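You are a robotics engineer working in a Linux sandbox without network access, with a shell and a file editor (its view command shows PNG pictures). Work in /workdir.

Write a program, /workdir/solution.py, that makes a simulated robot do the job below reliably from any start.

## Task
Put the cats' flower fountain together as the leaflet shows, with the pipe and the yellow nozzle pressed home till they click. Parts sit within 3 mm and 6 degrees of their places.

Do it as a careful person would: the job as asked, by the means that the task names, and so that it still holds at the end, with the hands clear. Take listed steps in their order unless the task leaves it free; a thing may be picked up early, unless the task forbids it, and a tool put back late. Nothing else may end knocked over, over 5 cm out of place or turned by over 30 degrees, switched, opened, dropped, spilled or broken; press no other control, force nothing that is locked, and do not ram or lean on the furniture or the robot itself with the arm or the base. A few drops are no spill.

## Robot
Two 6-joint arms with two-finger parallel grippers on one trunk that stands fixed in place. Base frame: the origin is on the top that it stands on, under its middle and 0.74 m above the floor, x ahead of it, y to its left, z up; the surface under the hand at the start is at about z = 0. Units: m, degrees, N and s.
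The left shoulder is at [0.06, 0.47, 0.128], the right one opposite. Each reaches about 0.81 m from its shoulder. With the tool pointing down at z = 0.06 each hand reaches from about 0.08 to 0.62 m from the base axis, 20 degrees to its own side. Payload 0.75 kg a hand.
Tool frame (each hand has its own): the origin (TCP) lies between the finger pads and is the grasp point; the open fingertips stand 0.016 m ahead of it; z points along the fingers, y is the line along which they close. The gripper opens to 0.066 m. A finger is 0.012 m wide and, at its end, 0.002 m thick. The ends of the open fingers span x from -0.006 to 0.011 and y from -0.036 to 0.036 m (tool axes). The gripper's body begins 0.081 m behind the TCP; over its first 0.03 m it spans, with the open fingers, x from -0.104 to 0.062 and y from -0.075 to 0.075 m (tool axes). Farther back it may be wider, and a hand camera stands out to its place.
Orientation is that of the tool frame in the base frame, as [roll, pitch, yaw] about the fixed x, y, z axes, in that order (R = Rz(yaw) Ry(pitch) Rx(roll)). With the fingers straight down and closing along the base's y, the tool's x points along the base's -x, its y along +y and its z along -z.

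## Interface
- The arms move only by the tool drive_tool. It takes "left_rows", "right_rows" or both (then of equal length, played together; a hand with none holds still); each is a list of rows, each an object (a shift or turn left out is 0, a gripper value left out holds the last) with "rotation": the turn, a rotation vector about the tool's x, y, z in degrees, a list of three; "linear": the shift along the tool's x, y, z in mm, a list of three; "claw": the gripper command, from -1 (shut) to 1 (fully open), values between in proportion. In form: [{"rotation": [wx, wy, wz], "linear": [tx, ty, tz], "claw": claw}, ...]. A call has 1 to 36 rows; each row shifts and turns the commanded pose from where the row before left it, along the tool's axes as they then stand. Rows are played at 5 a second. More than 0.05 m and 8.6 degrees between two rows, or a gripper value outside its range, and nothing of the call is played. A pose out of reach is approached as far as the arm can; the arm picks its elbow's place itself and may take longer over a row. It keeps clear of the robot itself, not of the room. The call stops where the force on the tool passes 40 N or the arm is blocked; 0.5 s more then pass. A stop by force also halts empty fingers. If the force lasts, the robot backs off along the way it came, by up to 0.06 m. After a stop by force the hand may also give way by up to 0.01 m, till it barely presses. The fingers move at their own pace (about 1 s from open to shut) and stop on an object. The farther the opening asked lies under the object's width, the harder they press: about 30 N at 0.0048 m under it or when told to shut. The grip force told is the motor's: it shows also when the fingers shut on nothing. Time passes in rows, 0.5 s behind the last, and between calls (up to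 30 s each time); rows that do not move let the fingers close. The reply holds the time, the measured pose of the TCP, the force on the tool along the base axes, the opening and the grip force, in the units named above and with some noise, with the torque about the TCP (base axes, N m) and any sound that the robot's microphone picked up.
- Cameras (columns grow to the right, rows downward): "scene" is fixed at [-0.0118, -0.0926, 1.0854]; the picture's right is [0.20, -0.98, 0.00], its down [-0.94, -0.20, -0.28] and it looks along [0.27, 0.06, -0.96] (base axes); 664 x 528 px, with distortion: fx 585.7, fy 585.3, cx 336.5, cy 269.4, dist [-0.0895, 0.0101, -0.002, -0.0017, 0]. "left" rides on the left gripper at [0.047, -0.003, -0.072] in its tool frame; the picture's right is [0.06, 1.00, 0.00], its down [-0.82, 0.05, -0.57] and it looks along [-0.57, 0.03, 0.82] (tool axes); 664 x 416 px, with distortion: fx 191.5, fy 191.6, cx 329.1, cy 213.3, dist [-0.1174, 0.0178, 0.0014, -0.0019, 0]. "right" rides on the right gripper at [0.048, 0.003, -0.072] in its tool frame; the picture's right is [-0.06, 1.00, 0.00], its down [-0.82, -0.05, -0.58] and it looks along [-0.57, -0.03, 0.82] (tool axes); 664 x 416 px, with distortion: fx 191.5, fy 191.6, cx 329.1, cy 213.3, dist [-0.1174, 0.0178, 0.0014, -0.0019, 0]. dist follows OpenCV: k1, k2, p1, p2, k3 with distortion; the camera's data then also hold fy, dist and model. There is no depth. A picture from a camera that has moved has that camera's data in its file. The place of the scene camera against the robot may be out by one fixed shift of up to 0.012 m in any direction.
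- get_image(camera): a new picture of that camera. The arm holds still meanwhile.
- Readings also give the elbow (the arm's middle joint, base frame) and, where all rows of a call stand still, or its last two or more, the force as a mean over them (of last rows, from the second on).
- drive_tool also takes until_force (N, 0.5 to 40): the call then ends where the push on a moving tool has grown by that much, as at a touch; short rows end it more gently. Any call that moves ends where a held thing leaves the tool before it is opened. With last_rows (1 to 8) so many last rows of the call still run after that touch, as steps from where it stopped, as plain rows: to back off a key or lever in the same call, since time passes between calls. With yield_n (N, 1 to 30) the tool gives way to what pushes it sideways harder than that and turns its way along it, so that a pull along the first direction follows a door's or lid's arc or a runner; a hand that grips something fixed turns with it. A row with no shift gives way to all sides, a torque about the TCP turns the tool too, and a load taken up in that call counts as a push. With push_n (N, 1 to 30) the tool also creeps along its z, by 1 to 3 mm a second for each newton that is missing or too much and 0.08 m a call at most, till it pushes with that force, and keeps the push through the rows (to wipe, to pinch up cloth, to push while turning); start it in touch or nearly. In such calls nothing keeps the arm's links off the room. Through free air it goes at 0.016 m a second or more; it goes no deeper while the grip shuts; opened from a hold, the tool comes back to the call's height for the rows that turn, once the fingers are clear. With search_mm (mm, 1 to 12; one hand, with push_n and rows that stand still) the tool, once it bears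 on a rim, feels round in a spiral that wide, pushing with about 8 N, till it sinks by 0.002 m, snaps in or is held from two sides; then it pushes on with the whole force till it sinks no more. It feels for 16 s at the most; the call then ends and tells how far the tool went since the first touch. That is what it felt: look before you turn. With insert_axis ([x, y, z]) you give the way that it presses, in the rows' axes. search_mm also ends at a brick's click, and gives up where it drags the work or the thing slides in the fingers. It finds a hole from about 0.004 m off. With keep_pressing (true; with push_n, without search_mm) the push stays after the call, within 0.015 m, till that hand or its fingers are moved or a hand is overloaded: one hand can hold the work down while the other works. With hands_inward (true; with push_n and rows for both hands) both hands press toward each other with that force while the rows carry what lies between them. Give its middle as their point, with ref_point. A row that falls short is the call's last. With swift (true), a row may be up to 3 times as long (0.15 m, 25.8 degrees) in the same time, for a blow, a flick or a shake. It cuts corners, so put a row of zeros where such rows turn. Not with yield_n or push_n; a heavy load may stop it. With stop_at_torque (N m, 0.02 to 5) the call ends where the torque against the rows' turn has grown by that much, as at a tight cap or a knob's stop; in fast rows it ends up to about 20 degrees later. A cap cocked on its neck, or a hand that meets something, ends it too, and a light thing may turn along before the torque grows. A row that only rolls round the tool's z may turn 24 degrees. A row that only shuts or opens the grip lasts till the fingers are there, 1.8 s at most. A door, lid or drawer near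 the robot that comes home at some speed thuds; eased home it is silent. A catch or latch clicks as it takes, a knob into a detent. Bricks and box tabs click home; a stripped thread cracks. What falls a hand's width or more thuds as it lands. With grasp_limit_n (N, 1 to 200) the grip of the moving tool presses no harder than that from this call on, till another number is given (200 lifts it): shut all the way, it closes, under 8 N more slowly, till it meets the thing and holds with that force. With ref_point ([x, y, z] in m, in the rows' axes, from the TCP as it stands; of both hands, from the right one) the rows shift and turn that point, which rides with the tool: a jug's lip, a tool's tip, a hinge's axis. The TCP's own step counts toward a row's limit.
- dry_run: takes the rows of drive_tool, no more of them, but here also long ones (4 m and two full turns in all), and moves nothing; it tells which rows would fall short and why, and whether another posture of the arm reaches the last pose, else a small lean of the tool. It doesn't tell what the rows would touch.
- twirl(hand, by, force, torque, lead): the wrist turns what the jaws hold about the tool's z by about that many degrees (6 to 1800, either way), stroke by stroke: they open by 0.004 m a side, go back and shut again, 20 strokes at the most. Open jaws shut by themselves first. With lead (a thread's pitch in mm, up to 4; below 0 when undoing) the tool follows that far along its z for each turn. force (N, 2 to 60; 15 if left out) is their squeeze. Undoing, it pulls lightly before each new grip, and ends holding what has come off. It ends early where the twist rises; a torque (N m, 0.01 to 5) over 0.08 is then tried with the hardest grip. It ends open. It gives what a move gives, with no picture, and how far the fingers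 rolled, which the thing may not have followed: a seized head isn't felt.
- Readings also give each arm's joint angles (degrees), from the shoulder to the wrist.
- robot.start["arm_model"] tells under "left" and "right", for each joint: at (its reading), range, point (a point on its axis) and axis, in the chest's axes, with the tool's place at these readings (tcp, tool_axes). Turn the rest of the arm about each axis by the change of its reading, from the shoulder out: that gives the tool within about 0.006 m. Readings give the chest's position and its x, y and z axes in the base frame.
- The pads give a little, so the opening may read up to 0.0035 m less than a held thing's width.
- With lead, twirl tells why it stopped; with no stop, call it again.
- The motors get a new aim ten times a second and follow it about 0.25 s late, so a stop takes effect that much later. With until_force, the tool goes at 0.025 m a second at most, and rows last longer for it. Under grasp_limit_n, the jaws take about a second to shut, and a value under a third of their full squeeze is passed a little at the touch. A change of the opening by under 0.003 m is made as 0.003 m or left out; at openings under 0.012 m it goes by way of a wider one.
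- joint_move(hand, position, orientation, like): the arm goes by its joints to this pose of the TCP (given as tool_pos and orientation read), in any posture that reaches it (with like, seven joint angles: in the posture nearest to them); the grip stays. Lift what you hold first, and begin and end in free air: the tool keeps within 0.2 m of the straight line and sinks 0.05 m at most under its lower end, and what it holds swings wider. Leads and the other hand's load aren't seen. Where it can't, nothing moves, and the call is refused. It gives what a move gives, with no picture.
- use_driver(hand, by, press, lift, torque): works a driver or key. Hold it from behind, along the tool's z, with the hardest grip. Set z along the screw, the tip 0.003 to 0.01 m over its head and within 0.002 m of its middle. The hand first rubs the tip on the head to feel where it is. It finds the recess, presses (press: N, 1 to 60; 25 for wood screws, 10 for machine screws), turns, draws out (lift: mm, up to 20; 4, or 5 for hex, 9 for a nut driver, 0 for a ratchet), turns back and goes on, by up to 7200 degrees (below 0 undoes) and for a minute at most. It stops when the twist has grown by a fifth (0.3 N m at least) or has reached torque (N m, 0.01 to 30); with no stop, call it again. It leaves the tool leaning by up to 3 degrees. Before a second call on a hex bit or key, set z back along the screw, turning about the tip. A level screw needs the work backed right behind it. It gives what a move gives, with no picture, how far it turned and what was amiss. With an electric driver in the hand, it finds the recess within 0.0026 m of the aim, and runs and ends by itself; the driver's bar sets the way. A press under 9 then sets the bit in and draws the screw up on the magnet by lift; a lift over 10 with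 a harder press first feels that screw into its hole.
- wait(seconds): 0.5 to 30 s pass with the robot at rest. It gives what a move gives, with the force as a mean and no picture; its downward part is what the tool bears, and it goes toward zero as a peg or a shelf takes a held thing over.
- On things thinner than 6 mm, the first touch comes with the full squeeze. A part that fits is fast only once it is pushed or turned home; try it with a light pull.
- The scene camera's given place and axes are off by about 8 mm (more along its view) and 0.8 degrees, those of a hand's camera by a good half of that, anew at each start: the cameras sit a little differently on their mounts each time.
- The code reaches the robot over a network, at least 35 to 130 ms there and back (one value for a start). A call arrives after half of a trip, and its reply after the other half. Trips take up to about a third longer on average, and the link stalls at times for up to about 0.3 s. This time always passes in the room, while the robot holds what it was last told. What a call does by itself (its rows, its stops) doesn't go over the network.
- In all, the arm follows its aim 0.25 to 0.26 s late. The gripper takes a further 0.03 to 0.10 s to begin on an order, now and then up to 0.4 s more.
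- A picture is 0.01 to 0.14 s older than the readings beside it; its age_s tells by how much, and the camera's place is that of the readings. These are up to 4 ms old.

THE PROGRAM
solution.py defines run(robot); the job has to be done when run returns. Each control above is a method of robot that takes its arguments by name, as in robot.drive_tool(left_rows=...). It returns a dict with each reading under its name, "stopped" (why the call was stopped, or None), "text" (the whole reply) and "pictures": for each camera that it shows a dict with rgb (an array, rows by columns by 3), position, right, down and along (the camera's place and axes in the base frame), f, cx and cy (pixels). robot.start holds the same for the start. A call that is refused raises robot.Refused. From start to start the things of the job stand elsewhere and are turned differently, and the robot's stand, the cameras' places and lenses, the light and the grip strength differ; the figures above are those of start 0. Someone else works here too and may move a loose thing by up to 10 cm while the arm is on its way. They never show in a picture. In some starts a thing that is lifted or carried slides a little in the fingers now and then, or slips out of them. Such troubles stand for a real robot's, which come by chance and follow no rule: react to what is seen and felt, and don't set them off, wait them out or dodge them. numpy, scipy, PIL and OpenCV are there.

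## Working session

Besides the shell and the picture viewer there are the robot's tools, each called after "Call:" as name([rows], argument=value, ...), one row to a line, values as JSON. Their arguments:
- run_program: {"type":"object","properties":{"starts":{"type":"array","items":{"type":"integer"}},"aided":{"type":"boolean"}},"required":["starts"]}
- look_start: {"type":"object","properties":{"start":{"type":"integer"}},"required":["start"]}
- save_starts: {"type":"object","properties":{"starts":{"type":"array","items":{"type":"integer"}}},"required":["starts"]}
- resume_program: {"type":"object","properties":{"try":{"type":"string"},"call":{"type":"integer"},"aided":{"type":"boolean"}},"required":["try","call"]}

Start 0 reads:
time_s: 0.0
left_tool_pos: [0.3878, 0.29, 0.2339]
left_orientation: [179.5, -1.0, 179.9]
left_force: [0.3, 0.5, -0.5]
left_wrist_torque: [-0.01, 0.0, 0.0]
left_width: 0.066
left_grasp_force: 0.1
left_joint angles: [28.7, 3.6, 0.0, 84.6, 0.1, 93.0, 28.6]
left_elbow: [0.128, 0.4319, 0.424]
right_tool_pos: [0.3495, -0.0394, 0.2312]
right_orientation: [-178.9, -0.8, -179.4]
right_force: [1.3, 0.7, 0.3]
right_wrist_torque: [-0.07, -0.02, 0.0]
right_width: 0.066
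right_grasp_force: 0.1
right_joint angles: [56.0, 45.5, 0.0, 17.8, 0.1, 118.1, 55.5]
right_elbow: [0.203, -0.258, 0.2959]
chest position: [0.0, -0.0, 0.1281]
chest axes: [[1.0, 0.0, 0.0], [0.0, 1.0, 0.0], [0.0, 0.0, 1.0]]
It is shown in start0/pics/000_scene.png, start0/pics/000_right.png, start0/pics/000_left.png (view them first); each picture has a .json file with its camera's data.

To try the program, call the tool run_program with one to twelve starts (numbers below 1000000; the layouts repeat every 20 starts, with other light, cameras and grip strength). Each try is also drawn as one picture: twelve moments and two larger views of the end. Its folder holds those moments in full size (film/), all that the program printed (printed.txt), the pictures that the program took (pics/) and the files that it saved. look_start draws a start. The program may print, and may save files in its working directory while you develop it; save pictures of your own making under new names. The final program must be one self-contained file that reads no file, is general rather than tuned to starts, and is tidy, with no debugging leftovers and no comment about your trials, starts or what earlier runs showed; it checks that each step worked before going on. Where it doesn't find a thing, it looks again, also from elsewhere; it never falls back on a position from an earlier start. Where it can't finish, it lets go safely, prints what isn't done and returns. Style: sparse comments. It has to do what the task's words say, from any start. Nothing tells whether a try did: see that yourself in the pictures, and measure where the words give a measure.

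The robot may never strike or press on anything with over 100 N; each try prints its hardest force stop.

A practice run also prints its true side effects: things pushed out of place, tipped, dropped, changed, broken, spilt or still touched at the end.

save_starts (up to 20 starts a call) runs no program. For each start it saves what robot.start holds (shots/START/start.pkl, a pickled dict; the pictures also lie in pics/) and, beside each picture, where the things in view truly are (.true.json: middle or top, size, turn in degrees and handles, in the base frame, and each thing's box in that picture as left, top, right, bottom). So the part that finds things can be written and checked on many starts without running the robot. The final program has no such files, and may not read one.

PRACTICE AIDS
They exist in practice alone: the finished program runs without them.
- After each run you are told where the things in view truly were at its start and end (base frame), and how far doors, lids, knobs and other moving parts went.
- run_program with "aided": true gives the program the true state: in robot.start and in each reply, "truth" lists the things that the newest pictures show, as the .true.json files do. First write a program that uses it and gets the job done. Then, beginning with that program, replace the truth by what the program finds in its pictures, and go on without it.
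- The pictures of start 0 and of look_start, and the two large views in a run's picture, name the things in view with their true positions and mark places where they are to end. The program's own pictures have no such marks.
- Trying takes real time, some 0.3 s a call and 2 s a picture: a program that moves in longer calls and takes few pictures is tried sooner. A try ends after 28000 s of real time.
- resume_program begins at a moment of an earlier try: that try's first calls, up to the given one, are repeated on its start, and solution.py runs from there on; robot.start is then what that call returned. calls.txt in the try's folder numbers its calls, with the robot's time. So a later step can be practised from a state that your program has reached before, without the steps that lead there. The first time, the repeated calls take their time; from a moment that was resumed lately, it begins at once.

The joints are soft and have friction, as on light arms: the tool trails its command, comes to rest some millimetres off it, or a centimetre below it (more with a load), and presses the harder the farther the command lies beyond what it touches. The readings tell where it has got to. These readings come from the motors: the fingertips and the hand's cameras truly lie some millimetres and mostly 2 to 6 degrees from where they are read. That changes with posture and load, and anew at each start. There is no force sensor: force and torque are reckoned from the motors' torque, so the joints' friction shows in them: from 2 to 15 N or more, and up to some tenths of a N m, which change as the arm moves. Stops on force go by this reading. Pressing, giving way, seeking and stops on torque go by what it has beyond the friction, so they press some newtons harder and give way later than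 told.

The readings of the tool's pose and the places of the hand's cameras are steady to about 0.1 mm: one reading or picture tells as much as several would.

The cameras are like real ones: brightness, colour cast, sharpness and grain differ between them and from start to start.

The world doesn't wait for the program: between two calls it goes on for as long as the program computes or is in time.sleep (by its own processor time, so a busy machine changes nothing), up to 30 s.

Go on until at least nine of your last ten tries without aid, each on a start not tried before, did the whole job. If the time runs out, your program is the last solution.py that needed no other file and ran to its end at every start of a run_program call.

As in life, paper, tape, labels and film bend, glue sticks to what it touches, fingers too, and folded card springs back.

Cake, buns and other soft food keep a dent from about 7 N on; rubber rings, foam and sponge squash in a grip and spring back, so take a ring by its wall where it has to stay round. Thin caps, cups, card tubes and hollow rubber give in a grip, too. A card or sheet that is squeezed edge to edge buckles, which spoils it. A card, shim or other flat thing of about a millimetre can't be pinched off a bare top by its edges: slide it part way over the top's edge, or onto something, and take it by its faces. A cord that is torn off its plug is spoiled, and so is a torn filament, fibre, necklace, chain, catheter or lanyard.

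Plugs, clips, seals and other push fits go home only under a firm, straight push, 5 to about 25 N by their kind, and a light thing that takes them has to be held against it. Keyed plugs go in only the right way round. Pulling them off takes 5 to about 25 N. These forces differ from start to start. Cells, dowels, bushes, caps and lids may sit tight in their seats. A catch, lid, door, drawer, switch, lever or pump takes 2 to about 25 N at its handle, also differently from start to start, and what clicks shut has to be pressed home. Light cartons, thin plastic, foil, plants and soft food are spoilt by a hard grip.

```bash
cd /workdir; ls -laR . | head -50; cat start0/pics/*.json; nproc; free -g; python3 -c "import cv2, scipy, numpy; print(cv2.__version__, scipy.__version__, numpy.__version__)"
```

```text
.:
total 16
drwxr-xr-x  4 agent agent 4096 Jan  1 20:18 .
drwxr-xr-x 22 root  root  4096 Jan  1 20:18 ..
drwxr-xr-x  2 agent agent 4096 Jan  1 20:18 pics
drwxr-xr-x  3 agent agent 4096 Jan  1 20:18 start0

./pics:
total 8
drwxr-xr-x 2 agent agent 4096 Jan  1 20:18 .
drwxr-xr-x 4 agent agent 4096 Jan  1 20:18 ..

./start0:
total 12
drwxr-xr-x 3 agent agent 4096 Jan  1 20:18 .
drwxr-xr-x 4 agent agent 4096 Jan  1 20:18 ..
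drwxr-xr-x 2 agent agent 4096 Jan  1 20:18 pics

./start0/pics:
total 1264
drwxr-xr-x 2 agent agent   4096 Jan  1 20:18 .
drwxr-xr-x 3 agent agent   4096 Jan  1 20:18 ..
-rw-r--r-- 1 agent agent    274 Jan  1  1970 000_left.json
-rw-r--r-- 1 agent agent 389416 Jan  1  1970 000_left.png
-rw-r--r-- 1 agent agent    280 Jan  1  1970 000_right.json
-rw-r--r-- 1 agent agent 399210 Jan  1  1970 000_right.png
-rw-r--r-- 1 agent agent    278 Jan  1  1970 000_scene.json
-rw-r--r-- 1 agent agent 477928 Jan  1  1970 000_scene.png
{"position": [0.3404, 0.2856, 0.3054], "right": [-0.0572, 0.9983, 0.0098], "down": [0.8265, 0.0419, 0.5613], "along": [0.56, 0.0401, -0.8275], "f": 191.5, "cx": 329.1, "cy": 213.3, "fy": 191.6, "dist": [-0.1174, 0.0178, 0.0014, -0.0019, 0], "model": "radial", "age_s": 0.12}{"position": [0.3032, -0.0346, 0.3031], "right": [0.0512, 0.9986, -0.0185], "down": [0.8243, -0.0318, 0.5653], "along": [0.5639, -0.0442, -0.8246], "f": 191.5, "cx": 329.1, "cy": 213.3, "fy": 191.6, "dist": [-0.1174, 0.0178, 0.0014, -0.0019, 0], "model": "radial", "age_s": 0.101}{"position": [-0.0118, -0.0926, 1.0854], "right": [0.2034, -0.9791, 0.0], "down": [-0.9398, -0.1953, -0.2803], "along": [0.2745, 0.057, -0.9599], "f": 585.7, "cx": 336.5, "cy": 269.4, "fy": 585.3, "dist": [-0.0895, 0.0101, -0.002, -0.0017, 0], "model": "radial", "age_s": 0.124}2
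               total        used        free      shared  buff/cache   available
Mem:               3           0           3           0           0           3
Swap:              0           0           0
4.12.0 1.16.1 2.3.5
```

View /workdir/start0/pics/000_scene.png

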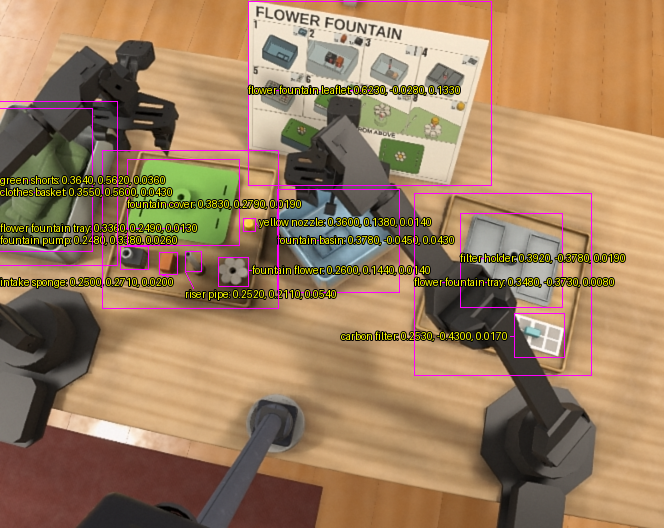

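View /workdir/start0/pics/000_right.png

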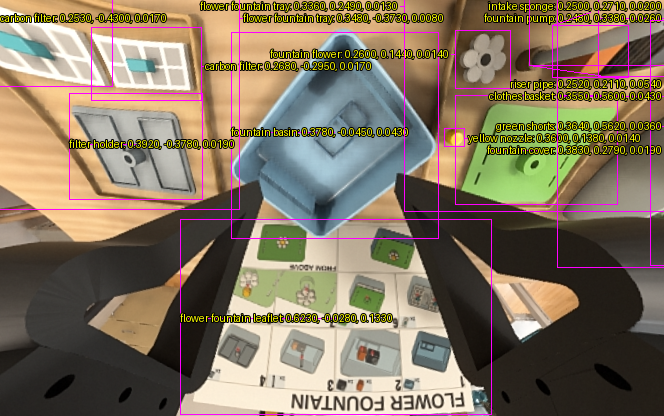

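View /workdir/start0/pics/000_left.png

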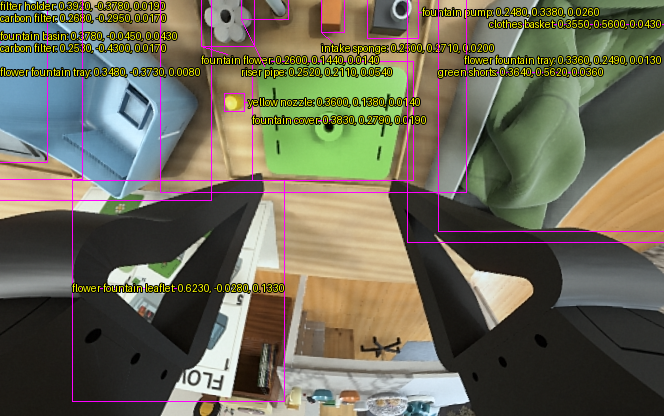

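Call:
save_starts(starts=[0,1,2,3,4,5,6,7,8,9,10,11,12,13,14,15,16,17,18,19])

```text
shots/0: start.pkl, pics/000_scene.true.json, pics/000_right.true.json, pics/000_left.true.json
shots/1: start.pkl, pics/000_scene.true.json, pics/000_right.true.json, pics/000_left.true.json
shots/2: start.pkl, pics/000_scene.true.json, pics/000_right.true.json, pics/000_left.true.json
shots/3: start.pkl, pics/000_scene.true.json, pics/000_right.true.json, pics/000_left.true.json
shots/4: start.pkl, pics/000_scene.true.json, pics/000_right.true.json, pics/000_left.true.json
shots/5: start.pkl, pics/000_scene.true.json, pics/000_right.true.json, pics/000_left.true.json
shots/6: start.pkl, pics/000_scene.true.json, pics/000_right.true.json, pics/000_left.true.json
shots/7: start.pkl, pics/000_scene.true.json, pics/000_right.true.json, pics/000_left.true.json
shots/8: start.pkl, pics/000_scene.true.json, pics/000_right.true.json, pics/000_left.true.json
shots/9: start.pkl, pics/000_scene.true.json, pics/000_right.true.json, pics/000_left.true.json
shots/10: start.pkl, pics/000_scene.true.json, pics/000_right.true.json, pics/000_left.true.json
shots/11: start.pkl, pics/000_scene.true.json, pics/000_right.true.json, pics/000_left.true.json
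shots/12: start.pkl, pics/000_scene.true.json, pics/000_right.true.json, pics/000_left.true.json
shots/13: start.pkl, pics/000_scene.true.json, pics/000_right.true.json, pics/000_left.true.json
shots/14: start.pkl, pics/000_scene.true.json, pics/000_right.true.json, pics/000_left.true.json
shots/15: start.pkl, pics/000_scene.true.json, pics/000_right.true.json, pics/000_left.true.json
shots/16: start.pkl, pics/000_scene.true.json, pics/000_right.true.json, pics/000_left.true.json
shots/17: start.pkl, pics/000_scene.true.json, pics/000_right.true.json, pics/000_left.true.json
shots/18: start.pkl, pics/000_scene.true.json, pics/000_right.true.json, pics/000_left.true.json
shots/19: start.pkl, pics/000_scene.true.json, pics/000_right.true.json, pics/000_left.true.json
```

```bash
cd /workdir; ls shots/0 shots/0/pics; cat shots/0/pics/000_scene.true.json; echo; python3 -c "
import pickle
d=pickle.load(open('shots/0/start.pkl','rb'))
for k,v in d.items():
    if k=='pictures':
        for c,p in v.items():
            print(c,{a:(b.shape if hasattr(b,'shape') and a=='rgb' else b) for a,b in p.items()})
    else: print(k,v)
"
```

```text
shots/0:
pics
start.pkl

shots/0/pics:
000_left.json
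000_left.png
000_left.true.json
000_right.json
000_right.png
000_right.true.json
000_scene.json
000_scene.png
000_scene.true.json
{"time_s": 0.0, "things": [{"name": "fountain basin", "centre": [0.378, -0.045, 0.043], "size": [0.2, 0.16, 0.086], "yaw": 136.0, "tilt": 0, "foot_top_z": [0.0, 0.086], "box": [277, 189, 399, 292]}, {"name": "fountain pump", "centre": [0.248, 0.338, 0.026], "size": [0.04, 0.034, 0.041], "yaw": -88.0, "tilt": 0, "foot_top_z": [0.005, 0.046], "box": [120, 246, 148, 269]}, {"name": "intake sponge", "centre": [0.25, 0.271, 0.02], "size": [0.022, 0.034, 0.03], "yaw": -88.0, "tilt": 0, "foot_top_z": [0.005, 0.035], "box": [159, 252, 177, 274]}, {"name": "filter holder", "centre": [0.392, -0.378, 0.019], "size": [0.187, 0.147, 0.027], "yaw": -96.0, "tilt": 0, "foot_top_z": [0.005, 0.032], "box": [460, 213, 562, 307]}, {"name": "carbon filter", "centre": [0.268, -0.295, 0.017], "size": [0.056, 0.12, 0.024], "yaw": -6.0, "tilt": 0, "foot_top_z": [0.005, 0.029]}, {"name": "carbon filter", "centre": [0.253, -0.43, 0.017], "size": [0.056, 0.12, 0.024], "yaw": -6.0, "tilt": 0, "foot_top_z": [0.005, 0.029], "box": [514, 313, 564, 357]}, {"name": "fountain cover", "centre": [0.383, 0.279, 0.019], "size": [0.2, 0.16, 0.028], "yaw": -88.0, "tilt": 0, "foot_top_z": [0.005, 0.033], "box": [127, 159, 239, 245]}, {"name": "fountain flower", "centre": [0.26, 0.144, 0.014], "size": [0.057, 0.052, 0.018], "yaw": -88.0, "tilt": 0, "foot_top_z": [0.005, 0.023], "box": [218, 257, 248, 286]}, {"name": "riser pipe", "centre": [0.252, 0.211, 0.054], "size": [0.012, 0.012, 0.098], "yaw": -88.0, "tilt": 0, "foot_top_z": [0.005, 0.103], "box": [185, 251, 201, 271]}, {"name": "yellow nozzle", "centre": [0.36, 0.138, 0.014], "size": [0.022, 0.022, 0.018], "yaw": -88.0, "tilt":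 0, "foot_top_z": [0.005, 0.023], "box": [243, 218, 255, 231]}, {"name": "flower fountain tray", "centre": [0.336, 0.249, 0.013], "size": [0.29, 0.29, 0.025], "yaw": -88.0, "tilt": 0, "foot_top_z": [0.0, 0.025], "box": [102, 150, 278, 308]}, {"name": "flower fountain leaflet", "centre": [0.623, -0.028, 0.133], "size": [0.42, 0.193, 0.265], "yaw": -90.0, "tilt": 0, "foot_top_z": [0.0, 0.265], "box": [248, 1, 491, 185]}, {"name": "green shorts", "centre": [0.364, 0.562, 0.036], "corners": [[0.458, 0.505, 0.019], [0.484, 0.66, 0.014], [0.239, 0.651, 0.022], [0.216, 0.494, 0.05]], "top_z": 0.1, "own_corners": [[0.404, 0.61, 0.005], [0.294, 0.591, 0.005], [0.277, 0.613, 0.03], [0.407, 0.653, 0.009]], "lies_open": 0.19, "neck": [0.279, 0.57, 0.049], "box": [-13, 108, 92, 251]}, {"name": "clothes basket", "centre": [0.355, 0.56, 0.043], "size": [0.216, 0.288, 0.085], "yaw": -90.0, "tilt": 0, "foot_top_z": [0.0, 0.085], "box": [-13, 101, 117, 265]}, {"name": "flower fountain tray", "centre": [0.348, -0.373, 0.008], "size": [0.29, 0.29, 0.016], "yaw": -96.0, "tilt": 0, "foot_top_z": [0.0, 0.016], "box": [414, 193, 591, 375]}]}
stopped None
text time_s: 0.0
left_tool_pos: [0.3878, 0.29, 0.2339]
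left_orientation: [179.5, -1.0, 179.9]
left_force: [0.3, 0.5, -0.5]
left_wrist_torque: [-0.01, 0.0, 0.0]
left_width: 0.066
left_grasp_force: 0.1
left_joint angles: [28.7, 3.6, 0.0, 84.6, 0.1, 93.0, 28.6]
left_elbow: [0.128, 0.4319, 0.424]
right_tool_pos: [0.3495, -0.0394, 0.2312]
right_orientation: [-178.9, -0.8, -179.4]
right_force: [1.3, 0.7, 0.3]
right_wrist_torque: [-0.07, -0.02, 0.0]
right_width: 0.066
right_grasp_force: 0.1
right_joint angles: [56.0, 45.5, 0.0, 17.8, 0.1, 118.1, 55.5]
right_elbow: [0.203, -0.258, 0.2959]
chest position: [0.0, -0.0, 0.1281]
chest axes: [[1.0, 0.0, 0.0], [0.0, 1.0, 0.0], [0.0, 0.0, 1.0]]
time_s 0.0
left_tool_pos [0.3878, 0.29, 0.2339]
left_orientation [179.5, -1.0, 179.9]
left_force [0.3, 0.5, -0.5]
left_wrist_torque [-0.01, 0.0, 0.0]
left_width 0.066
left_grasp_force 0.1
left_joint angles [28.7, 3.6, 0.0, 84.6, 0.1, 93.0, 28.6]
left_elbow [0.128, 0.4319, 0.424]
right_tool_pos [0.3495, -0.0394, 0.2312]
right_orientation [-178.9, -0.8, -179.4]
right_force [1.3, 0.7, 0.3]
right_wrist_torque [-0.07, -0.02, 0.0]
right_width 0.066
right_grasp_force 0.1
right_joint angles [56.0, 45.5, 0.0, 17.8, 0.1, 118.1, 55.5]
right_elbow [0.203, -0.258, 0.2959]
chest position [0.0, -0.0, 0.1281]
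chest axes [[1.0, 0.0, 0.0], [0.0, 1.0, 0.0], [0.0, 0.0, 1.0]]
scene {'position': array([-0.0118, -0.0926,  1.0854]), 'right': array([ 0.2034, -0.9791,  0.    ]), 'down': array([-0.9398, -0.1953, -0.2803]), 'along': array([ 0.2745,  0.057 , -0.9599]), 'f': 585.7, 'cx': 336.5, 'cy': 269.4, 'fy': 585.3, 'dist': array([-0.0895,  0.0101, -0.002 , -0.0017,  0.    ]), 'model': 'radial', 'age_s': 0.124, 'rgb': (528, 664, 3)}
right {'position': array([ 0.3032, -0.0346,  0.3031]), 'right': array([ 0.0512,  0.9986, -0.0185]), 'down': array([ 0.8243, -0.0318,  0.5653]), 'along': array([ 0.5639, -0.0442, -0.8246]), 'f': 191.5, 'cx': 329.1, 'cy': 213.3, 'fy': 191.6, 'dist': array([-0.1174,  0.0178,  0.0014, -0.0019,  0.    ]), 'model': 'radial', 'age_s': 0.101, 'rgb': (416, 664, 3)}
left {'position': array([0.3404, 0.2856, 0.3054]), 'right': array([-0.0572,  0.9983,  0.0098]), 'down': array([0.8265, 0.0419, 0.5613]), 'along': array([ 0.56  ,  0.0401, -0.8275]), 'f': 191.5, 'cx': 329.1, 'cy': 213.3, 'fy': 191.6, 'dist': array([-0.1174,  0.0178,  0.0014, -0.0019,  0.    ]), 'model': 'radial', 'age_s': 0.12, 'rgb': (416, 664, 3)}
arm_model {'left': {'at': [28.74, 3.57, 0.0, 84.55, 0.1, 93.03, 28.64], 'range': [[-175.0, 175.0], [-104.0, 70.0], [0.0, 0.0], [2.0, 178.0], [-175.0, 175.0], [-105.0, 126.0], [-175.0, 175.0]], 'point': [[0.06, 0.47, -0.048], [0.06, 0.47, 0.0], [0.06, 0.47, 0.0], [0.1285, 0.4324, 0.2957], [0.3038, 0.3363, 0.3023], [0.3914, 0.2883, 0.3056], [0.3895, 0.2891, 0.2008]], 'axis': [[0.0, 0.0, -1.0], [0.4808, 0.8768, 0.0], [0.0, 0.0, 0.0], [0.4808, 0.8768, 0.0], [-0.8764, 0.4805, -0.0328], [0.4808, 0.8768, -0.0017], [0.0184, -0.0082, 0.9998]], 'slides': [False, False, False, False, False, False, False], 'tcp': [0.3878, 0.2899, 0.1059], 'tool_axes': [[-0.9998, 0.0009, 0.0176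], [0.0011, 1.0, 0.0082], [-0.0176, 0.0082, -0.9998]]}, 'right': {'at': [56.04, 45.48, 0.0, 17.8, 0.07, 118.06, 55.47], 'range': [[-175.0, 175.0], [-104.0, 70.0], [0.0, 0.0], [2.0, 178.0], [-175.0, 175.0], [-105.0, 126.0], [-175.0, 175.0]], 'point': [[0.06, -0.47, -0.048], [0.06, -0.47, 0.0], [0.06, -0.47, 0.0], [0.2028, -0.2579, 0.1679], [0.3026, -0.1098, 0.2579], [0.3525, -0.0357, 0.3028], [0.351, -0.0377, 0.1981]], 'axis': [[0.0, 0.0, 1.0], [-0.8295, 0.5586, 0.0], [0.0, 0.0, 0.0], [-0.8295, 0.5586, 0.0], [0.4989, 0.7409, 0.4497], [-0.8298, 0.5581, 0.0011], [-0.0139, -0.0188, -0.9997]], 'slides': [False, False, False, False, False, False, False], 'tcp': [0.3498, -0.0394, 0.1031], 'tool_axes': [[-0.9999, -0.0097, 0.0133], [-0.0099, 0.9998, -0.0186], [-0.0131, -0.0188, -0.9997]]}}
```

```bash
cd /workdir; python3 -c "
import cv2,numpy as np
ims=[cv2.imread(f'shots/{i}/pics/000_scene.png') for i in range(20)]
print([i.shape for i in ims])
for k in range(0,20,4):
    m=np.vstack([np.hstack(ims[k:k+2]),np.hstack(ims[k+2:k+4])])
    cv2.imwrite(f'/tmp/m{k//4}.png',m)
"
```

```text
[(528, 664, 3), (528, 664, 3), (528, 664, 3), (528, 664, 3), (528, 664, 3), (528, 664, 3), (528, 664, 3), (528, 664, 3), (528, 664, 3), (528, 664, 3), (528, 664, 3), (528, 664, 3), (528, 664, 3), (528, 664, 3), (528, 664, 3), (528, 664, 3), (528, 664, 3), (528, 664, 3), (528, 664, 3), (528, 664, 3)]
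```

View /tmp/m0.png

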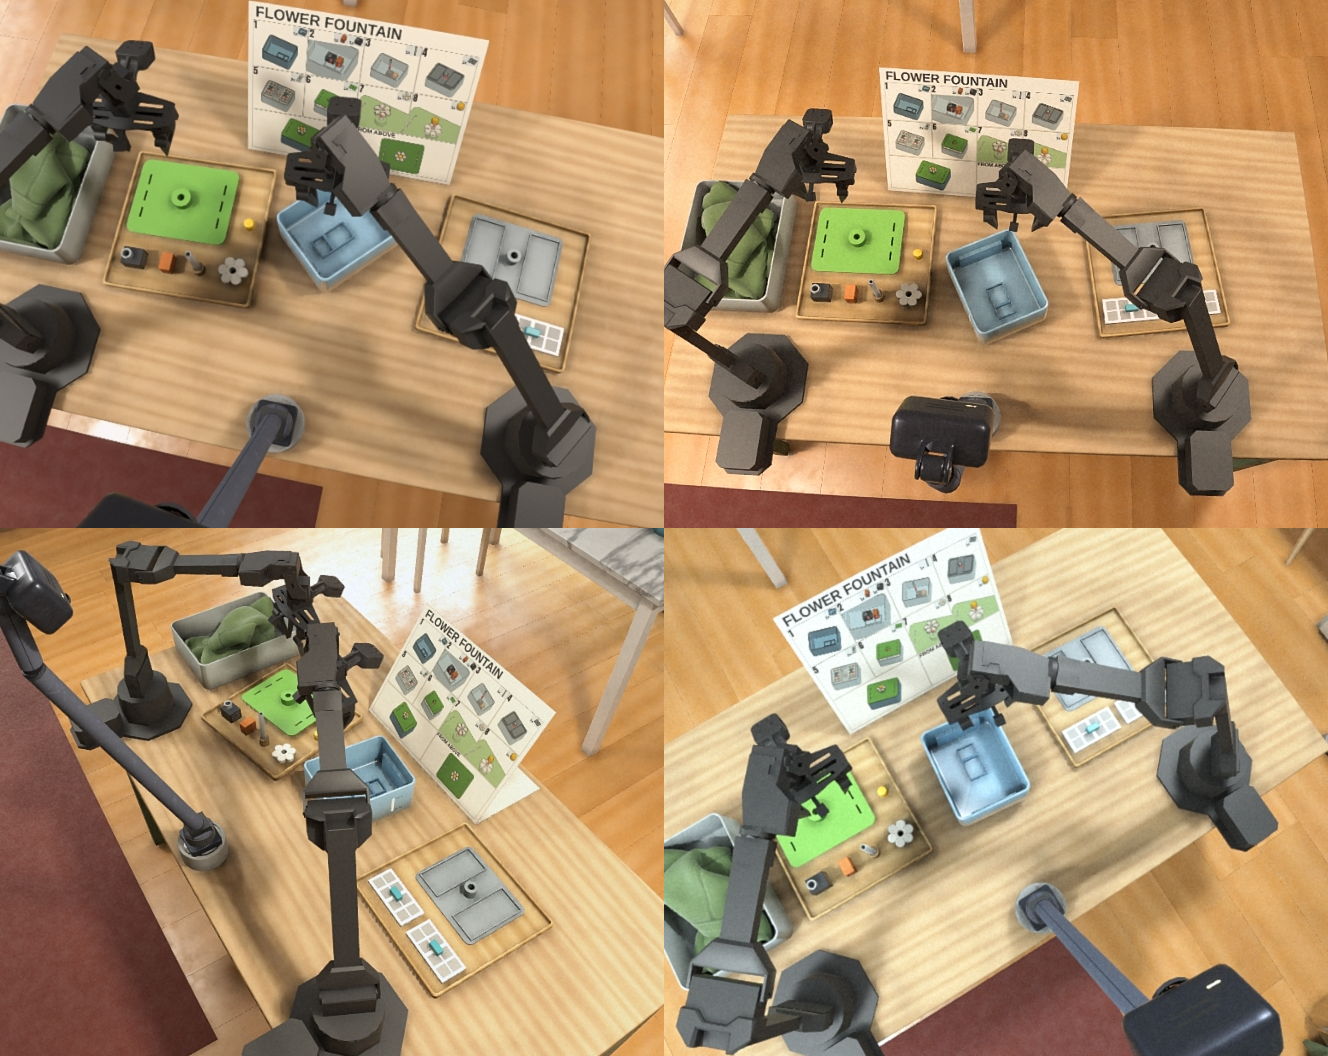

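View /tmp/m1.png

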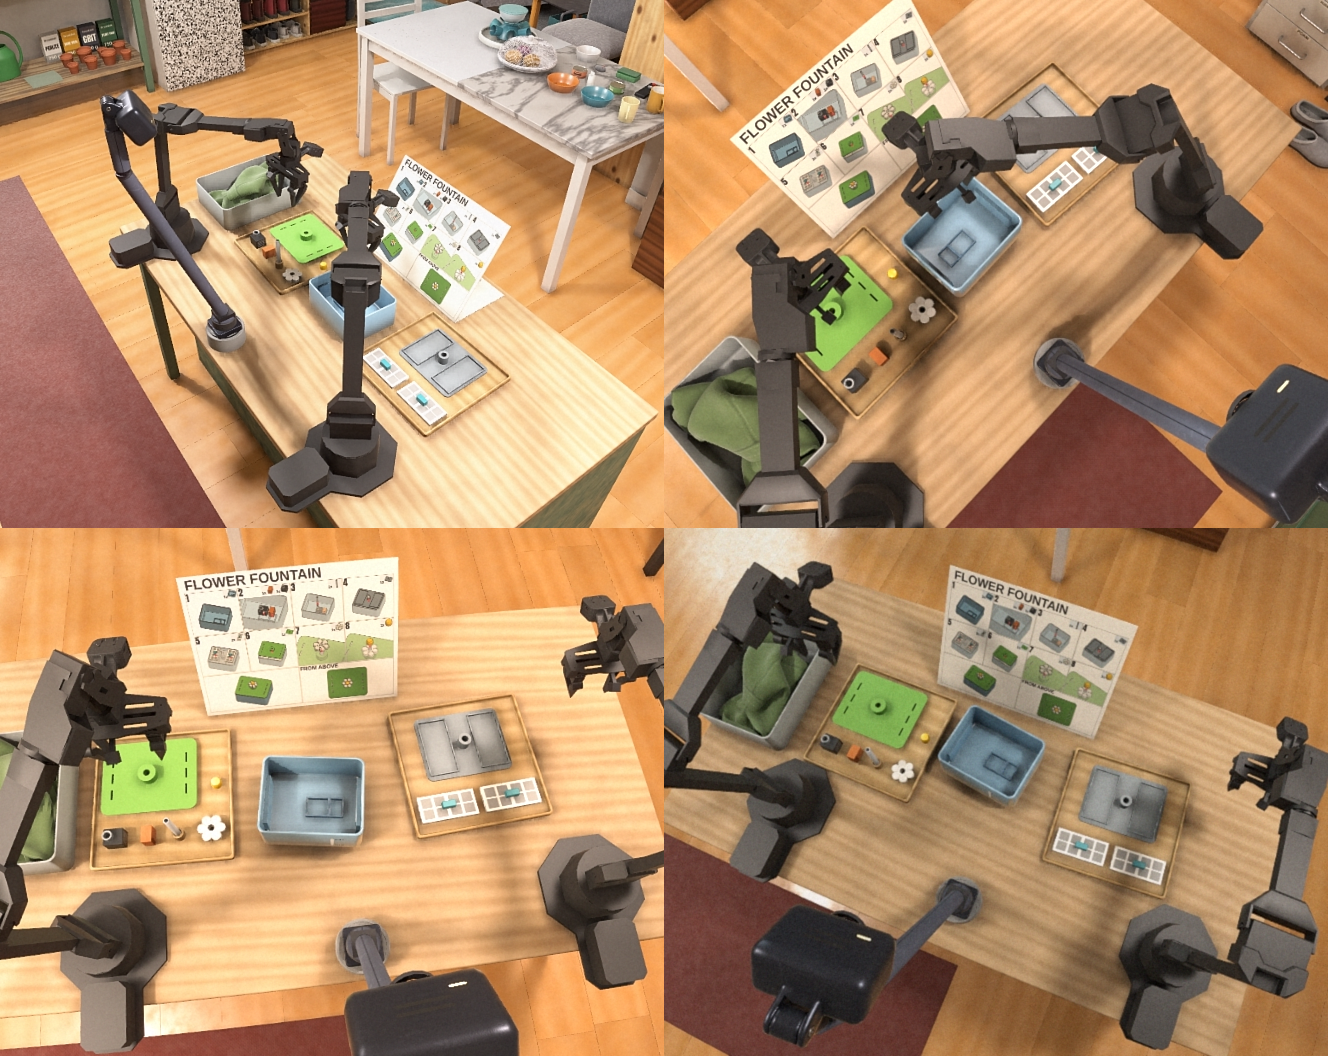

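```bash
cd /workdir; python3 -c "
import json,pickle,numpy as np
for i in range(20):
    T={}
    for c in ['scene','left','right']:
        for t in json.load(open(f'shots/{i}/pics/000_{c}.true.json'))['things']:
            T[(t['name'],tuple(t['centre']))]=t
    d=pickle.load(open(f'shots/{i}/start.pkl','rb'))
    print('---',i,'L',d['left_tool_pos'],d['left_orientation'],'R',d['right_tool_pos'],d['right_orientation'],'cam',d['pictures']['scene']['position'],d['pictures']['scene']['f'], d['pictures']['left']['f'], d['chest position'])
    print('  ; '.join(f\"{k[0].replace('fountain','').replace('flower ','').strip()} {t['centre']} {t.get('yaw')}\" for k,t in sorted(T.items()) if 'shorts' not in k[0]))
" | cut -c1-900
```

```text
--- 0 L [0.3878, 0.29, 0.2339] [179.5, -1.0, 179.9] R [0.3495, -0.0394, 0.2312] [-178.9, -0.8, -179.4] cam [-0.0118 -0.0926  1.0854] 585.7 191.5 [0.0, -0.0, 0.1281]
carbon filter [0.253, -0.43, 0.017] -6.0  ; carbon filter [0.268, -0.295, 0.017] -6.0  ; clothes basket [0.355, 0.56, 0.043] -90.0  ; filter holder [0.392, -0.378, 0.019] -96.0  ; leaflet [0.623, -0.028, 0.133] -90.0  ; tray [0.336, 0.249, 0.013] -88.0  ; tray [0.348, -0.373, 0.008] -96.0  ; basin [0.378, -0.045, 0.043] 136.0  ; cover [0.383, 0.279, 0.019] -88.0  ; flower [0.26, 0.144, 0.014] -88.0  ; pump [0.248, 0.338, 0.026] -88.0  ; intake sponge [0.25, 0.271, 0.02] -88.0  ; riser pipe [0.252, 0.211, 0.054] -88.0  ; yellow nozzle [0.36, 0.138, 0.014] -88.0
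--- 1 L [0.3735, 0.304, 0.2641] [179.6, -0.9, 180.0] R [0.3445, -0.0695, 0.2314] [-178.9, -0.8, -179.5] cam [-0.2025 -0.079   1.3806] 654.5 191.5 [0.0, -0.0001, 0.1279]
carbon filter [0.25, -0.325, 0.017] 7.0  ; carbon filter [0.268, -0.46, 0.017] 7.0  ; clothes basket [0.355, 0.56, 0.043] -90.0  ; filter holder [0.391, -0.375, 0.019] -83.0  ; leaflet [0.614, 0.025, 0.133] -93.0  ; tray [0.344, 0.264, 0.013] -90.0  ; tray [0.346, -0.381, 0.008] -83.0  ; basin [0.28, -0.03, 0.043] -154.0  ; cover [0.392, 0.292, 0.019] -90.0  ; flower [0.263, 0.162, 0.014] -90.0  ; pump [0.259, 0.357, 0.026] -90.0  ; intake sponge [0.259, 0.29, 0.02] -90.0  ; riser pipe [0.258, 0.23, 0.054] -90.0  ; yellow nozzle [0.363, 0.152, 0.014] -90.0
--- 2 L [0.3733, 0.2466, 0.2334] [179.3, -1.0, 179.9] R [0.2826, -0.0534, 0.2802] [-178.9, -0.6, -179.4] cam [-0.1729 -0.7962  1.1535] 654.5 191.5 [-0.0002, 0.0001, 0.1282]
carbon filter [0.273, -0.445, 0.017] -1.0  ; carbon filter [0.276, -0.309, 0.017] -1.0  ; clothes basket [0.355, 0.56, 0.043] -90.0  ; filter holder [0.407, -0.38, 0.019] -91.0  ; leaflet [0.625, -0.04, 0.133] -90.0  ; tray [0.329, 0.259, 0.013] -78.0  ; tray [0.362, -0.379, 0.008] -91.0  ; basin [0.356, -0.048, 0.043] -6.0  ; cover [0.37, 0.297, 0.019] -78.0  ; flower [0.272, 0.143, 0.014] -78.0  ; pump [0.226, 0.331, 0.026] -78.0  ; intake sponge [0.241, 0.266, 0.02] -78.0  ; riser pipe [0.253, 0.207, 0.054] -78.0  ; yellow nozzle [0.372, 0.154, 0.014] -78.0
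--- 3 L [0.3515, 0.2263, 0.2331] [179.2, -0.9, 179.8] R [0.3396, -0.0892, 0.2318] [-179.0, -0.8, -179.5] cam [0.04   0.0759 1.0783] 520.7 191.5 [-0.0001, -0.0001, 0.128]
carbon filter [0.258, -0.438, 0.017] -2.0  ; carbon filter [0.262, -0.302, 0.017] -2.0  ; clothes basket [0.355, 0.56, 0.043] -90.0  ; filter holder [0.393, -0.375, 0.019] -92.0  ; leaflet [0.626, -0.057, 0.133] -90.0  ; tray [0.348, -0.373, 0.008] -92.0  ; tray [0.36, 0.266, 0.013] -91.0  ; basin [0.314, -0.039, 0.043] -6.0  ; cover [0.409, 0.293, 0.019] -91.0  ; flower [0.279, 0.165, 0.014] -91.0  ; pump [0.276, 0.359, 0.026] -91.0  ; intake sponge [0.275, 0.292, 0.02] -91.0  ; riser pipe [0.275, 0.232, 0.054] -91.0  ; yellow nozzle [0.379, 0.154, 0.014] -91.0
--- 4 L [0.3078, 0.1741, 0.2334] [179.1, -0.8, 179.7] R [0.3313, -0.1183, 0.2324] [-179.0, -0.8, -179.5] cam [-0.4476 -1.1304  1.2654] 654.5 191.5 [-0.0002, 0.0001, 0.1282]
carbon filter [0.275, -0.321, 0.017] 1.0  ; carbon filter [0.279, -0.457, 0.017] 1.0  ; clothes basket [0.355, 0.51, 0.043] -90.0  ; filter holder [0.41, -0.386, 0.019] -89.0  ; leaflet [0.625, -0.09, 0.133] -90.0  ; tray [0.346, 0.199, 0.013] -91.0  ; tray [0.365, -0.387, 0.008] -89.0  ; basin [0.324, -0.11, 0.043] 88.0  ; cover [0.395, 0.226, 0.019] -91.0  ; flower [0.265, 0.099, 0.014] -91.0  ; pump [0.263, 0.293, 0.026] -91.0  ; intake sponge [0.262, 0.226, 0.02] -91.0  ; riser pipe [0.261, 0.166, 0.054] -91.0  ; yellow nozzle [0.365, 0.087, 0.014] -91.0
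--- 5 L [0.3545, 0.2214, 0.2332] [179.2, -1.0, 179.8] R [0.3449, -0.067, 0.2313] [-178.9, -0.8, -179.5] cam [0.0649 0.1    1.0542] 508.9 191.5 [-0.0003, 0.0, 0.1279]
carbon filter [0.252, -0.413, 0.017] -5.0  ; carbon filter [0.263, -0.277, 0.017] -5.0  ; clothes basket [0.355, 0.51, 0.043] -90.0  ; filter holder [0.39, -0.356, 0.019] -95.0  ; leaflet [0.623, -0.071, 0.133] -90.0  ; tray [0.345, -0.352, 0.008] -95.0  ; tray [0.355, 0.215, 0.013] -90.0  ; basin [0.319, -0.053, 0.043] 92.0  ; cover [0.403, 0.243, 0.019] -90.0  ; flower [0.275, 0.113, 0.014] -90.0  ; pump [0.27, 0.307, 0.026] -90.0  ; intake sponge [0.27, 0.24, 0.02] -90.0  ; riser pipe [0.27, 0.18, 0.054] -90.0  ; yellow nozzle [0.375, 0.103, 0.014] -90.0
--- 6 L [0.2849, 0.3073, 0.3482] [179.3, -0.8, 180.0] R [0.3949, -0.4703, 0.2026] [180.0, -1.0, 179.7] cam [-0.0918  0.0541  1.0671] 546.3 191.5 [0.0001, -0.0001, 0.1281]
carbon filter [0.258, -0.212, 0.017] 4.0  ; carbon filter [0.267, -0.348, 0.017] 4.0  ; filter holder [0.396, -0.271, 0.019] -86.0  ; tray [0.347, 0.369, 0.013] -91.0  ; tray [0.351, -0.274, 0.008] -86.0  ; basin [0.288, 0.061, 0.043] -99.0  ; cover [0.396, 0.396, 0.019] -91.0  ; flower [0.265, 0.269, 0.014] -91.0  ; pump [0.265, 0.463, 0.026] -91.0  ; intake sponge [0.263, 0.396, 0.02] -91.0  ; riser pipe [0.262, 0.336, 0.054] -91.0  ; yellow nozzle [0.365, 0.257, 0.014] -91.0
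--- 7 L [0.3117, 0.4032, 0.3121] [179.9, -0.8, 180.0] R [0.3947, -0.4702, 0.2022] [-179.8, -1.0, -179.7] cam [-0.0304 -0.1134  1.0865] 484.1 191.5 [0.0001, -0.0001, 0.1281]
carbon filter [0.214, -0.208, 0.017] 3.0  ; carbon filter [0.221, -0.344, 0.017] 3.0  ; clothes basket [0.305, 0.66, 0.043] -90.0  ; filter holder [0.35, -0.269, 0.019] -87.0  ; tray [0.306, -0.271, 0.008] -87.0  ; tray [0.309, 0.345, 0.013] -91.0  ; basin [0.331, 0.057, 0.043] -98.0  ; cover [0.357, 0.372, 0.019] -91.0  ; flower [0.227, 0.245, 0.014] -91.0  ; pump [0.226, 0.439, 0.026] -91.0  ; intake sponge [0.224, 0.372, 0.02] -91.0  ; riser pipe [0.223, 0.312, 0.054] -91.0  ; yellow nozzle [0.326, 0.233, 0.014] -91.0
--- 8 L [0.2894, 0.2037, 0.3075] [179.1, -0.8, 179.7] R [0.3487, -0.0377, 0.2297] [-178.7, -0.9, -179.4] cam [-0.4202 -1.0773  1.2944] 654.5 191.5 [0.0001, 0.0, 0.1279]
carbon filter [0.267, -0.285, 0.017] 1.0  ; carbon filter [0.27, -0.421, 0.017] 1.0  ; filter holder [0.401, -0.35, 0.019] -89.0  ; leaflet [0.622, 0.005, 0.133] -89.0  ; tray [0.355, 0.265, 0.013] -90.0  ; tray [0.356, -0.351, 0.008] -89.0  ; basin [0.372, -0.029, 0.043] -1.0  ; cover [0.403, 0.293, 0.019] -90.0  ; flower [0.275, 0.163, 0.014] -90.0  ; pump [0.27, 0.357, 0.026] -90.0  ; intake sponge [0.27, 0.29, 0.02] -90.0  ; riser pipe [0.27, 0.23, 0.054] -90.0  ; yellow nozzle [0.375, 0.153, 0.014] -90.0
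--- 9 L [0.2784, 0.2199, 0.3249] [179.1, -0.7, 179.9] R [0.3473, -0.0586, 0.2312] [-178.9, -0.8, -179.6] cam [0.0082 0.1308 1.0693] 533.1 191.5 [0.0, -0.0, 0.1281]
carbon filter [0.26, -0.435, 0.017] -4.0  ; carbon filter [0.27, -0.3, 0.017] -4.0  ; filter holder [0.398, -0.376, 0.019] -94.0  ; leaflet [0.625, -0.04, 0.133] -90.0  ; tray [0.353, -0.373, 0.008] -94.0  ; tray [0.359, 0.27, 0.013] -94.0  ; basin [0.292, -0.045, 0.043] 38.0  ; cover [0.408, 0.295, 0.019] -94.0  ; flower [0.273, 0.173, 0.014] -94.0  ; pump [0.28, 0.367, 0.026] -94.0  ; intake sponge [0.275, 0.3, 0.02] -94.0  ; riser pipe [0.272, 0.24, 0.054] -94.0  ; yellow nozzle [0.372, 0.157, 0.014] -94.0
--- 10 L [0.3178, 0.2732, 0.3164] [179.5, -0.8, 179.9] R [0.2875, -0.0083, 0.2307] [-178.8, -0.6, -179.5] cam [-0.0497  0.0929  1.0249] 567.1 191.5 [0.0001, 0.0001, 0.1281]
carbon filter [0.265, -0.257, 0.017] 4.0  ; carbon filter [0.274, -0.392, 0.017] 4.0  ; clothes basket [0.355, 0.56, 0.043] -90.0  ; filter holder [0.402, -0.316, 0.019] -86.0  ; leaflet [0.625, -0.04, 0.133] -90.0  ; tray [0.355, 0.265, 0.013] -90.0  ; tray [0.357, -0.319, 0.008] -86.0  ; basin [0.304, -0.022, 0.043] 84.0  ; cover [0.403, 0.293, 0.019] -90.0  ; flower [0.275, 0.163, 0.014] -90.0  ; pump [0.27, 0.357, 0.026] -90.0  ; intake sponge [0.27, 0.29, 0.02] -90.0  ; riser pipe [0.27, 0.23, 0.054] -90.0  ; yellow nozzle [0.375, 0.153, 0.014] -90.0
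--- 11 L [0.3169, 0.1577, 0.2723] [179.1, -0.9, 179.7] R [0.3276, -0.1292, 0.2324] [-179.0, -0.8, -179.7] cam [-0.1852  0.1583  1.3534] 654.5 191.5 [0.0001, -0.0001, 0.128]
carbon filter [0.264, -0.461, 0.017] 0.0  ; carbon filter [0.264, -0.325, 0.017] 0.0  ; clothes basket [0.355, 0.51, 0.043] -90.0  ; filter holder [0.397, -0.393, 0.019] -90.0  ; leaflet [0.614, -0.14, 0.133] -90.0  ; tray [0.34, 0.215, 0.013] -85.0  ; tray [0.352, -0.393, 0.008] -90.0  ; basin [0.378, -0.119, 0.043] 95.0  ; cover [0.385, 0.247, 0.019] -85.0  ; flower [0.27, 0.105, 0.014] -85.0  ; pump [0.247, 0.298, 0.026] -85.0  ; intake sponge [0.253, 0.231, 0.02] -85.0  ; riser pipe [0.259, 0.172, 0.054] -85.0  ; yellow nozzle [0.371, 0.105, 0.014] -85.0
--- 12 L [0.3069, 0.1752, 0.2334] [179.1, -0.8, 179.8] R [0.3402, -0.0904, 0.2322] [-179.0, -0.8, -179.5] cam [ 0.0272 -0.0261  1.0675] 651.3 191.5 [-0.0001, 0.0001, 0.1281]
carbon filter [0.261, -0.423, 0.017] -1.0  ; carbon filter [0.263, -0.287, 0.017] -1.0  ; clothes basket [0.355, 0.56, 0.043] -90.0  ; filter holder [0.395, -0.357, 0.019] -91.0  ; leaflet [0.625, -0.017, 0.133] -90.0  ; tray [0.35, -0.356, 0.008] -91.0  ; tray [0.358, 0.247, 0.013] -89.0  ; basin [0.284, -0.047, 0.043] -112.0  ; cover [0.405, 0.276, 0.019] -89.0  ; flower [0.28, 0.143, 0.014] -89.0  ; pump [0.271, 0.337, 0.026] -89.0  ; intake sponge [0.272, 0.27, 0.02] -89.0  ; riser pipe [0.273, 0.21, 0.054] -89.0  ; yellow nozzle [0.38, 0.135, 0.014] -89.0
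--- 13 L [0.3575, 0.2169, 0.2335] [179.2, -0.9, 179.8] R [0.342, -0.08, 0.2315] [-178.9, -0.9, -179.5] cam [-0.1331  0.3613  0.8762] 635.9 191.5 [-0.0001, -0.0002, 0.1281]
carbon filter [0.258, -0.448, 0.017] -4.0  ; carbon filter [0.267, -0.313, 0.017] -4.0  ; clothes basket [0.355, 0.51, 0.043] -90.0  ; filter holder [0.395, -0.39, 0.019] -94.0  ; leaflet [0.628, -0.084, 0.133] -90.0  ; tray [0.346, 0.208, 0.013] -92.0  ; tray [0.35, -0.387, 0.008] -94.0  ; basin [0.346, -0.062, 0.043] 172.0  ; cover [0.396, 0.234, 0.019] -92.0  ; flower [0.262, 0.109, 0.014] -92.0  ; pump [0.265, 0.303, 0.026] -92.0  ; intake sponge [0.263, 0.237, 0.02] -92.0  ; riser pipe [0.26, 0.177, 0.054] -92.0  ; yellow nozzle [0.362, 0.095, 0.014] -92.0
--- 14 L [0.3494, 0.2299, 0.2334] [179.3, -0.9, 179.8] R [0.348, -0.0533, 0.231] [-178.9, -0.8, -179.6] cam [ 0.0648 -0.5867  0.9167] 513.8 191.5 [0.0, -0.0001, 0.128]
carbon filter [0.255, -0.405, 0.017] -7.0  ; carbon filter [0.272, -0.27, 0.017] -7.0  ; clothes basket [0.355, 0.56, 0.043] -90.0  ; filter holder [0.396, -0.354, 0.019] -97.0  ; leaflet [0.625, -0.04, 0.133] -90.0  ; tray [0.337, 0.25, 0.013] -87.0  ; tray [0.351, -0.348, 0.008] -97.0  ; basin [0.4, -0.072, 0.043] -179.0  ; cover [0.383, 0.281, 0.019] -87.0  ; flower [0.262, 0.144, 0.014] -87.0  ; pump [0.247, 0.338, 0.026] -87.0  ; intake sponge [0.251, 0.271, 0.02] -87.0  ; riser pipe [0.254, 0.211, 0.054] -87.0  ; yellow nozzle [0.363, 0.139, 0.014] -87.0
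--- 15 L [0.3285, 0.1296, 0.2739] [179.0, -0.8, 179.7] R [0.3185, -0.1509, 0.2331] [-179.1, -0.8, -179.6] cam [ 0.0588 -0.0282  1.0568] 574.0 191.5 [-0.0, -0.0002, 0.128]
carbon filter [0.26, -0.446, 0.017] -1.0  ; carbon filter [0.263, -0.31, 0.017] -1.0  ; clothes basket [0.355, 0.46, 0.043] -90.0  ; filter holder [0.394, -0.381, 0.019] -91.0  ; leaflet [0.619, -0.168, 0.133] -91.0  ; tray [0.347, 0.182, 0.013] -90.0  ; tray [0.349, -0.38, 0.008] -91.0  ; basin [0.37, -0.1, 0.043] 3.0  ; cover [0.395, 0.21, 0.019] -90.0  ; flower [0.267, 0.08, 0.014] -90.0  ; pump [0.262, 0.274, 0.026] -90.0  ; intake sponge [0.262, 0.207, 0.02] -90.0  ; riser pipe [0.262, 0.147, 0.054] -90.0  ; yellow nozzle [0.367, 0.07, 0.014] -90.0
--- 16 L [0.4071, 0.3729, 0.2648] [179.6, -1.1, 179.9] R [0.3453, -0.0673, 0.2317] [-178.9, -0.8, -179.5] cam [0.0473 0.1451 1.0506] 528.3 191.5 [0.0, 0.0001, 0.1281]
carbon filter [0.268, -0.366, 0.017] -1.0  ; carbon filter [0.27, -0.23, 0.017] -1.0  ; clothes basket [0.355, 0.56, 0.043] -90.0  ; filter holder [0.402, -0.3, 0.019] -91.0  ; leaflet [0.625, -0.04, 0.133] -90.0  ; tray [0.356, 0.278, 0.013] -88.0  ; tray [0.357, -0.299, 0.008] -91.0  ; basin [0.339, -0.035, 0.043] -170.0  ; cover [0.403, 0.308, 0.019] -88.0  ; flower [0.28, 0.173, 0.014] -88.0  ; pump [0.268, 0.366, 0.026] -88.0  ; intake sponge [0.27, 0.299, 0.02] -88.0  ; riser pipe [0.272, 0.24, 0.054] -88.0  ; yellow nozzle [0.38, 0.167, 0.014] -88.0
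--- 17 L [0.3122, 0.1658, 0.2331] [179.1, -0.8, 179.8] R [0.3389, -0.094, 0.2565] [-179.0, -0.9, -179.5] cam [-0.1918 -1.2408  1.2188] 654.5 191.5 [-0.0, 0.0, 0.1281]
carbon filter [0.255, -0.266, 0.017] 3.0  ; carbon filter [0.263, -0.401, 0.017] 3.0  ; clothes basket [0.355, 0.51, 0.043] -90.0  ; filter holder [0.392, -0.326, 0.019] -87.0  ; leaflet [0.625, -0.09, 0.133] -90.0  ; tray [0.347, -0.328, 0.008] -87.0  ; tray [0.355, 0.215, 0.013] -90.0  ; basin [0.403, -0.041, 0.043] 172.0  ; cover [0.403, 0.243, 0.019] -90.0  ; flower [0.275, 0.113, 0.014] -90.0  ; pump [0.27, 0.307, 0.026] -90.0  ; intake sponge [0.27, 0.24, 0.02] -90.0  ; riser pipe [0.27, 0.18, 0.054] -90.0  ; yellow nozzle [0.375, 0.103, 0.014] -90.0
--- 18 L [0.3248, 0.1399, 0.281] [179.0, -0.8, 179.7] R [0.3295, -0.1248, 0.2617] [-179.1, -0.7, -179.7] cam [ 0.0267 -0.1013  1.0781] 600.4 191.5 [0.0001, 0.0, 0.1279]
carbon filter [0.25, -0.383, 0.017] 8.0  ; carbon filter [0.268, -0.517, 0.017] 8.0  ; filter holder [0.391, -0.431, 0.019] -82.0  ; leaflet [0.625, -0.09, 0.133] -90.0  ; tray [0.346, -0.438, 0.008] -82.0  ; tray [0.353, 0.187, 0.013] -92.0  ; basin [0.367, -0.108, 0.043] -20.0  ; cover [0.402, 0.213, 0.019] -92.0  ; flower [0.268, 0.088, 0.014] -92.0  ; pump [0.272, 0.282, 0.026] -92.0  ; intake sponge [0.269, 0.215, 0.02] -92.0  ; riser pipe [0.266, 0.156, 0.054] -92.0  ; yellow nozzle [0.368, 0.074, 0.014] -92.0
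--- 19 L [0.4013, 0.2959, 0.2332] [179.5, -1.1, 179.8] R [0.3435, -0.0749, 0.2316] [-179.0, -0.8, -179.5] cam [-0.019   0.0881  1.0457] 554.3 191.5 [0.0001, 0.0001, 0.1281]
carbon filter [0.267, -0.413, 0.017] 0.0  ; carbon filter [0.267, -0.277, 0.017] 0.0  ; clothes basket [0.355, 0.56, 0.043] -90.0  ; filter holder [0.4, -0.345, 0.019] -90.0  ; leaflet [0.618, -0.072, 0.133] -91.0  ; tray [0.355, -0.345, 0.008] -90.0  ; tray [0.355, 0.265, 0.013] -90.0  ; basin [0.3, -0.031, 0.043] 29.0  ; cover [0.403, 0.293, 0.019] -90.0  ; flower [0.275, 0.163, 0.014] -90.0  ; pump [0.27, 0.357, 0.026] -90.0  ; intake sponge [0.27, 0.29, 0.02] -90.0  ; riser pipe [0.27, 0.23, 0.054] -90.0  ; yellow nozzle [0.375, 0.153, 0.014] -90.0
```

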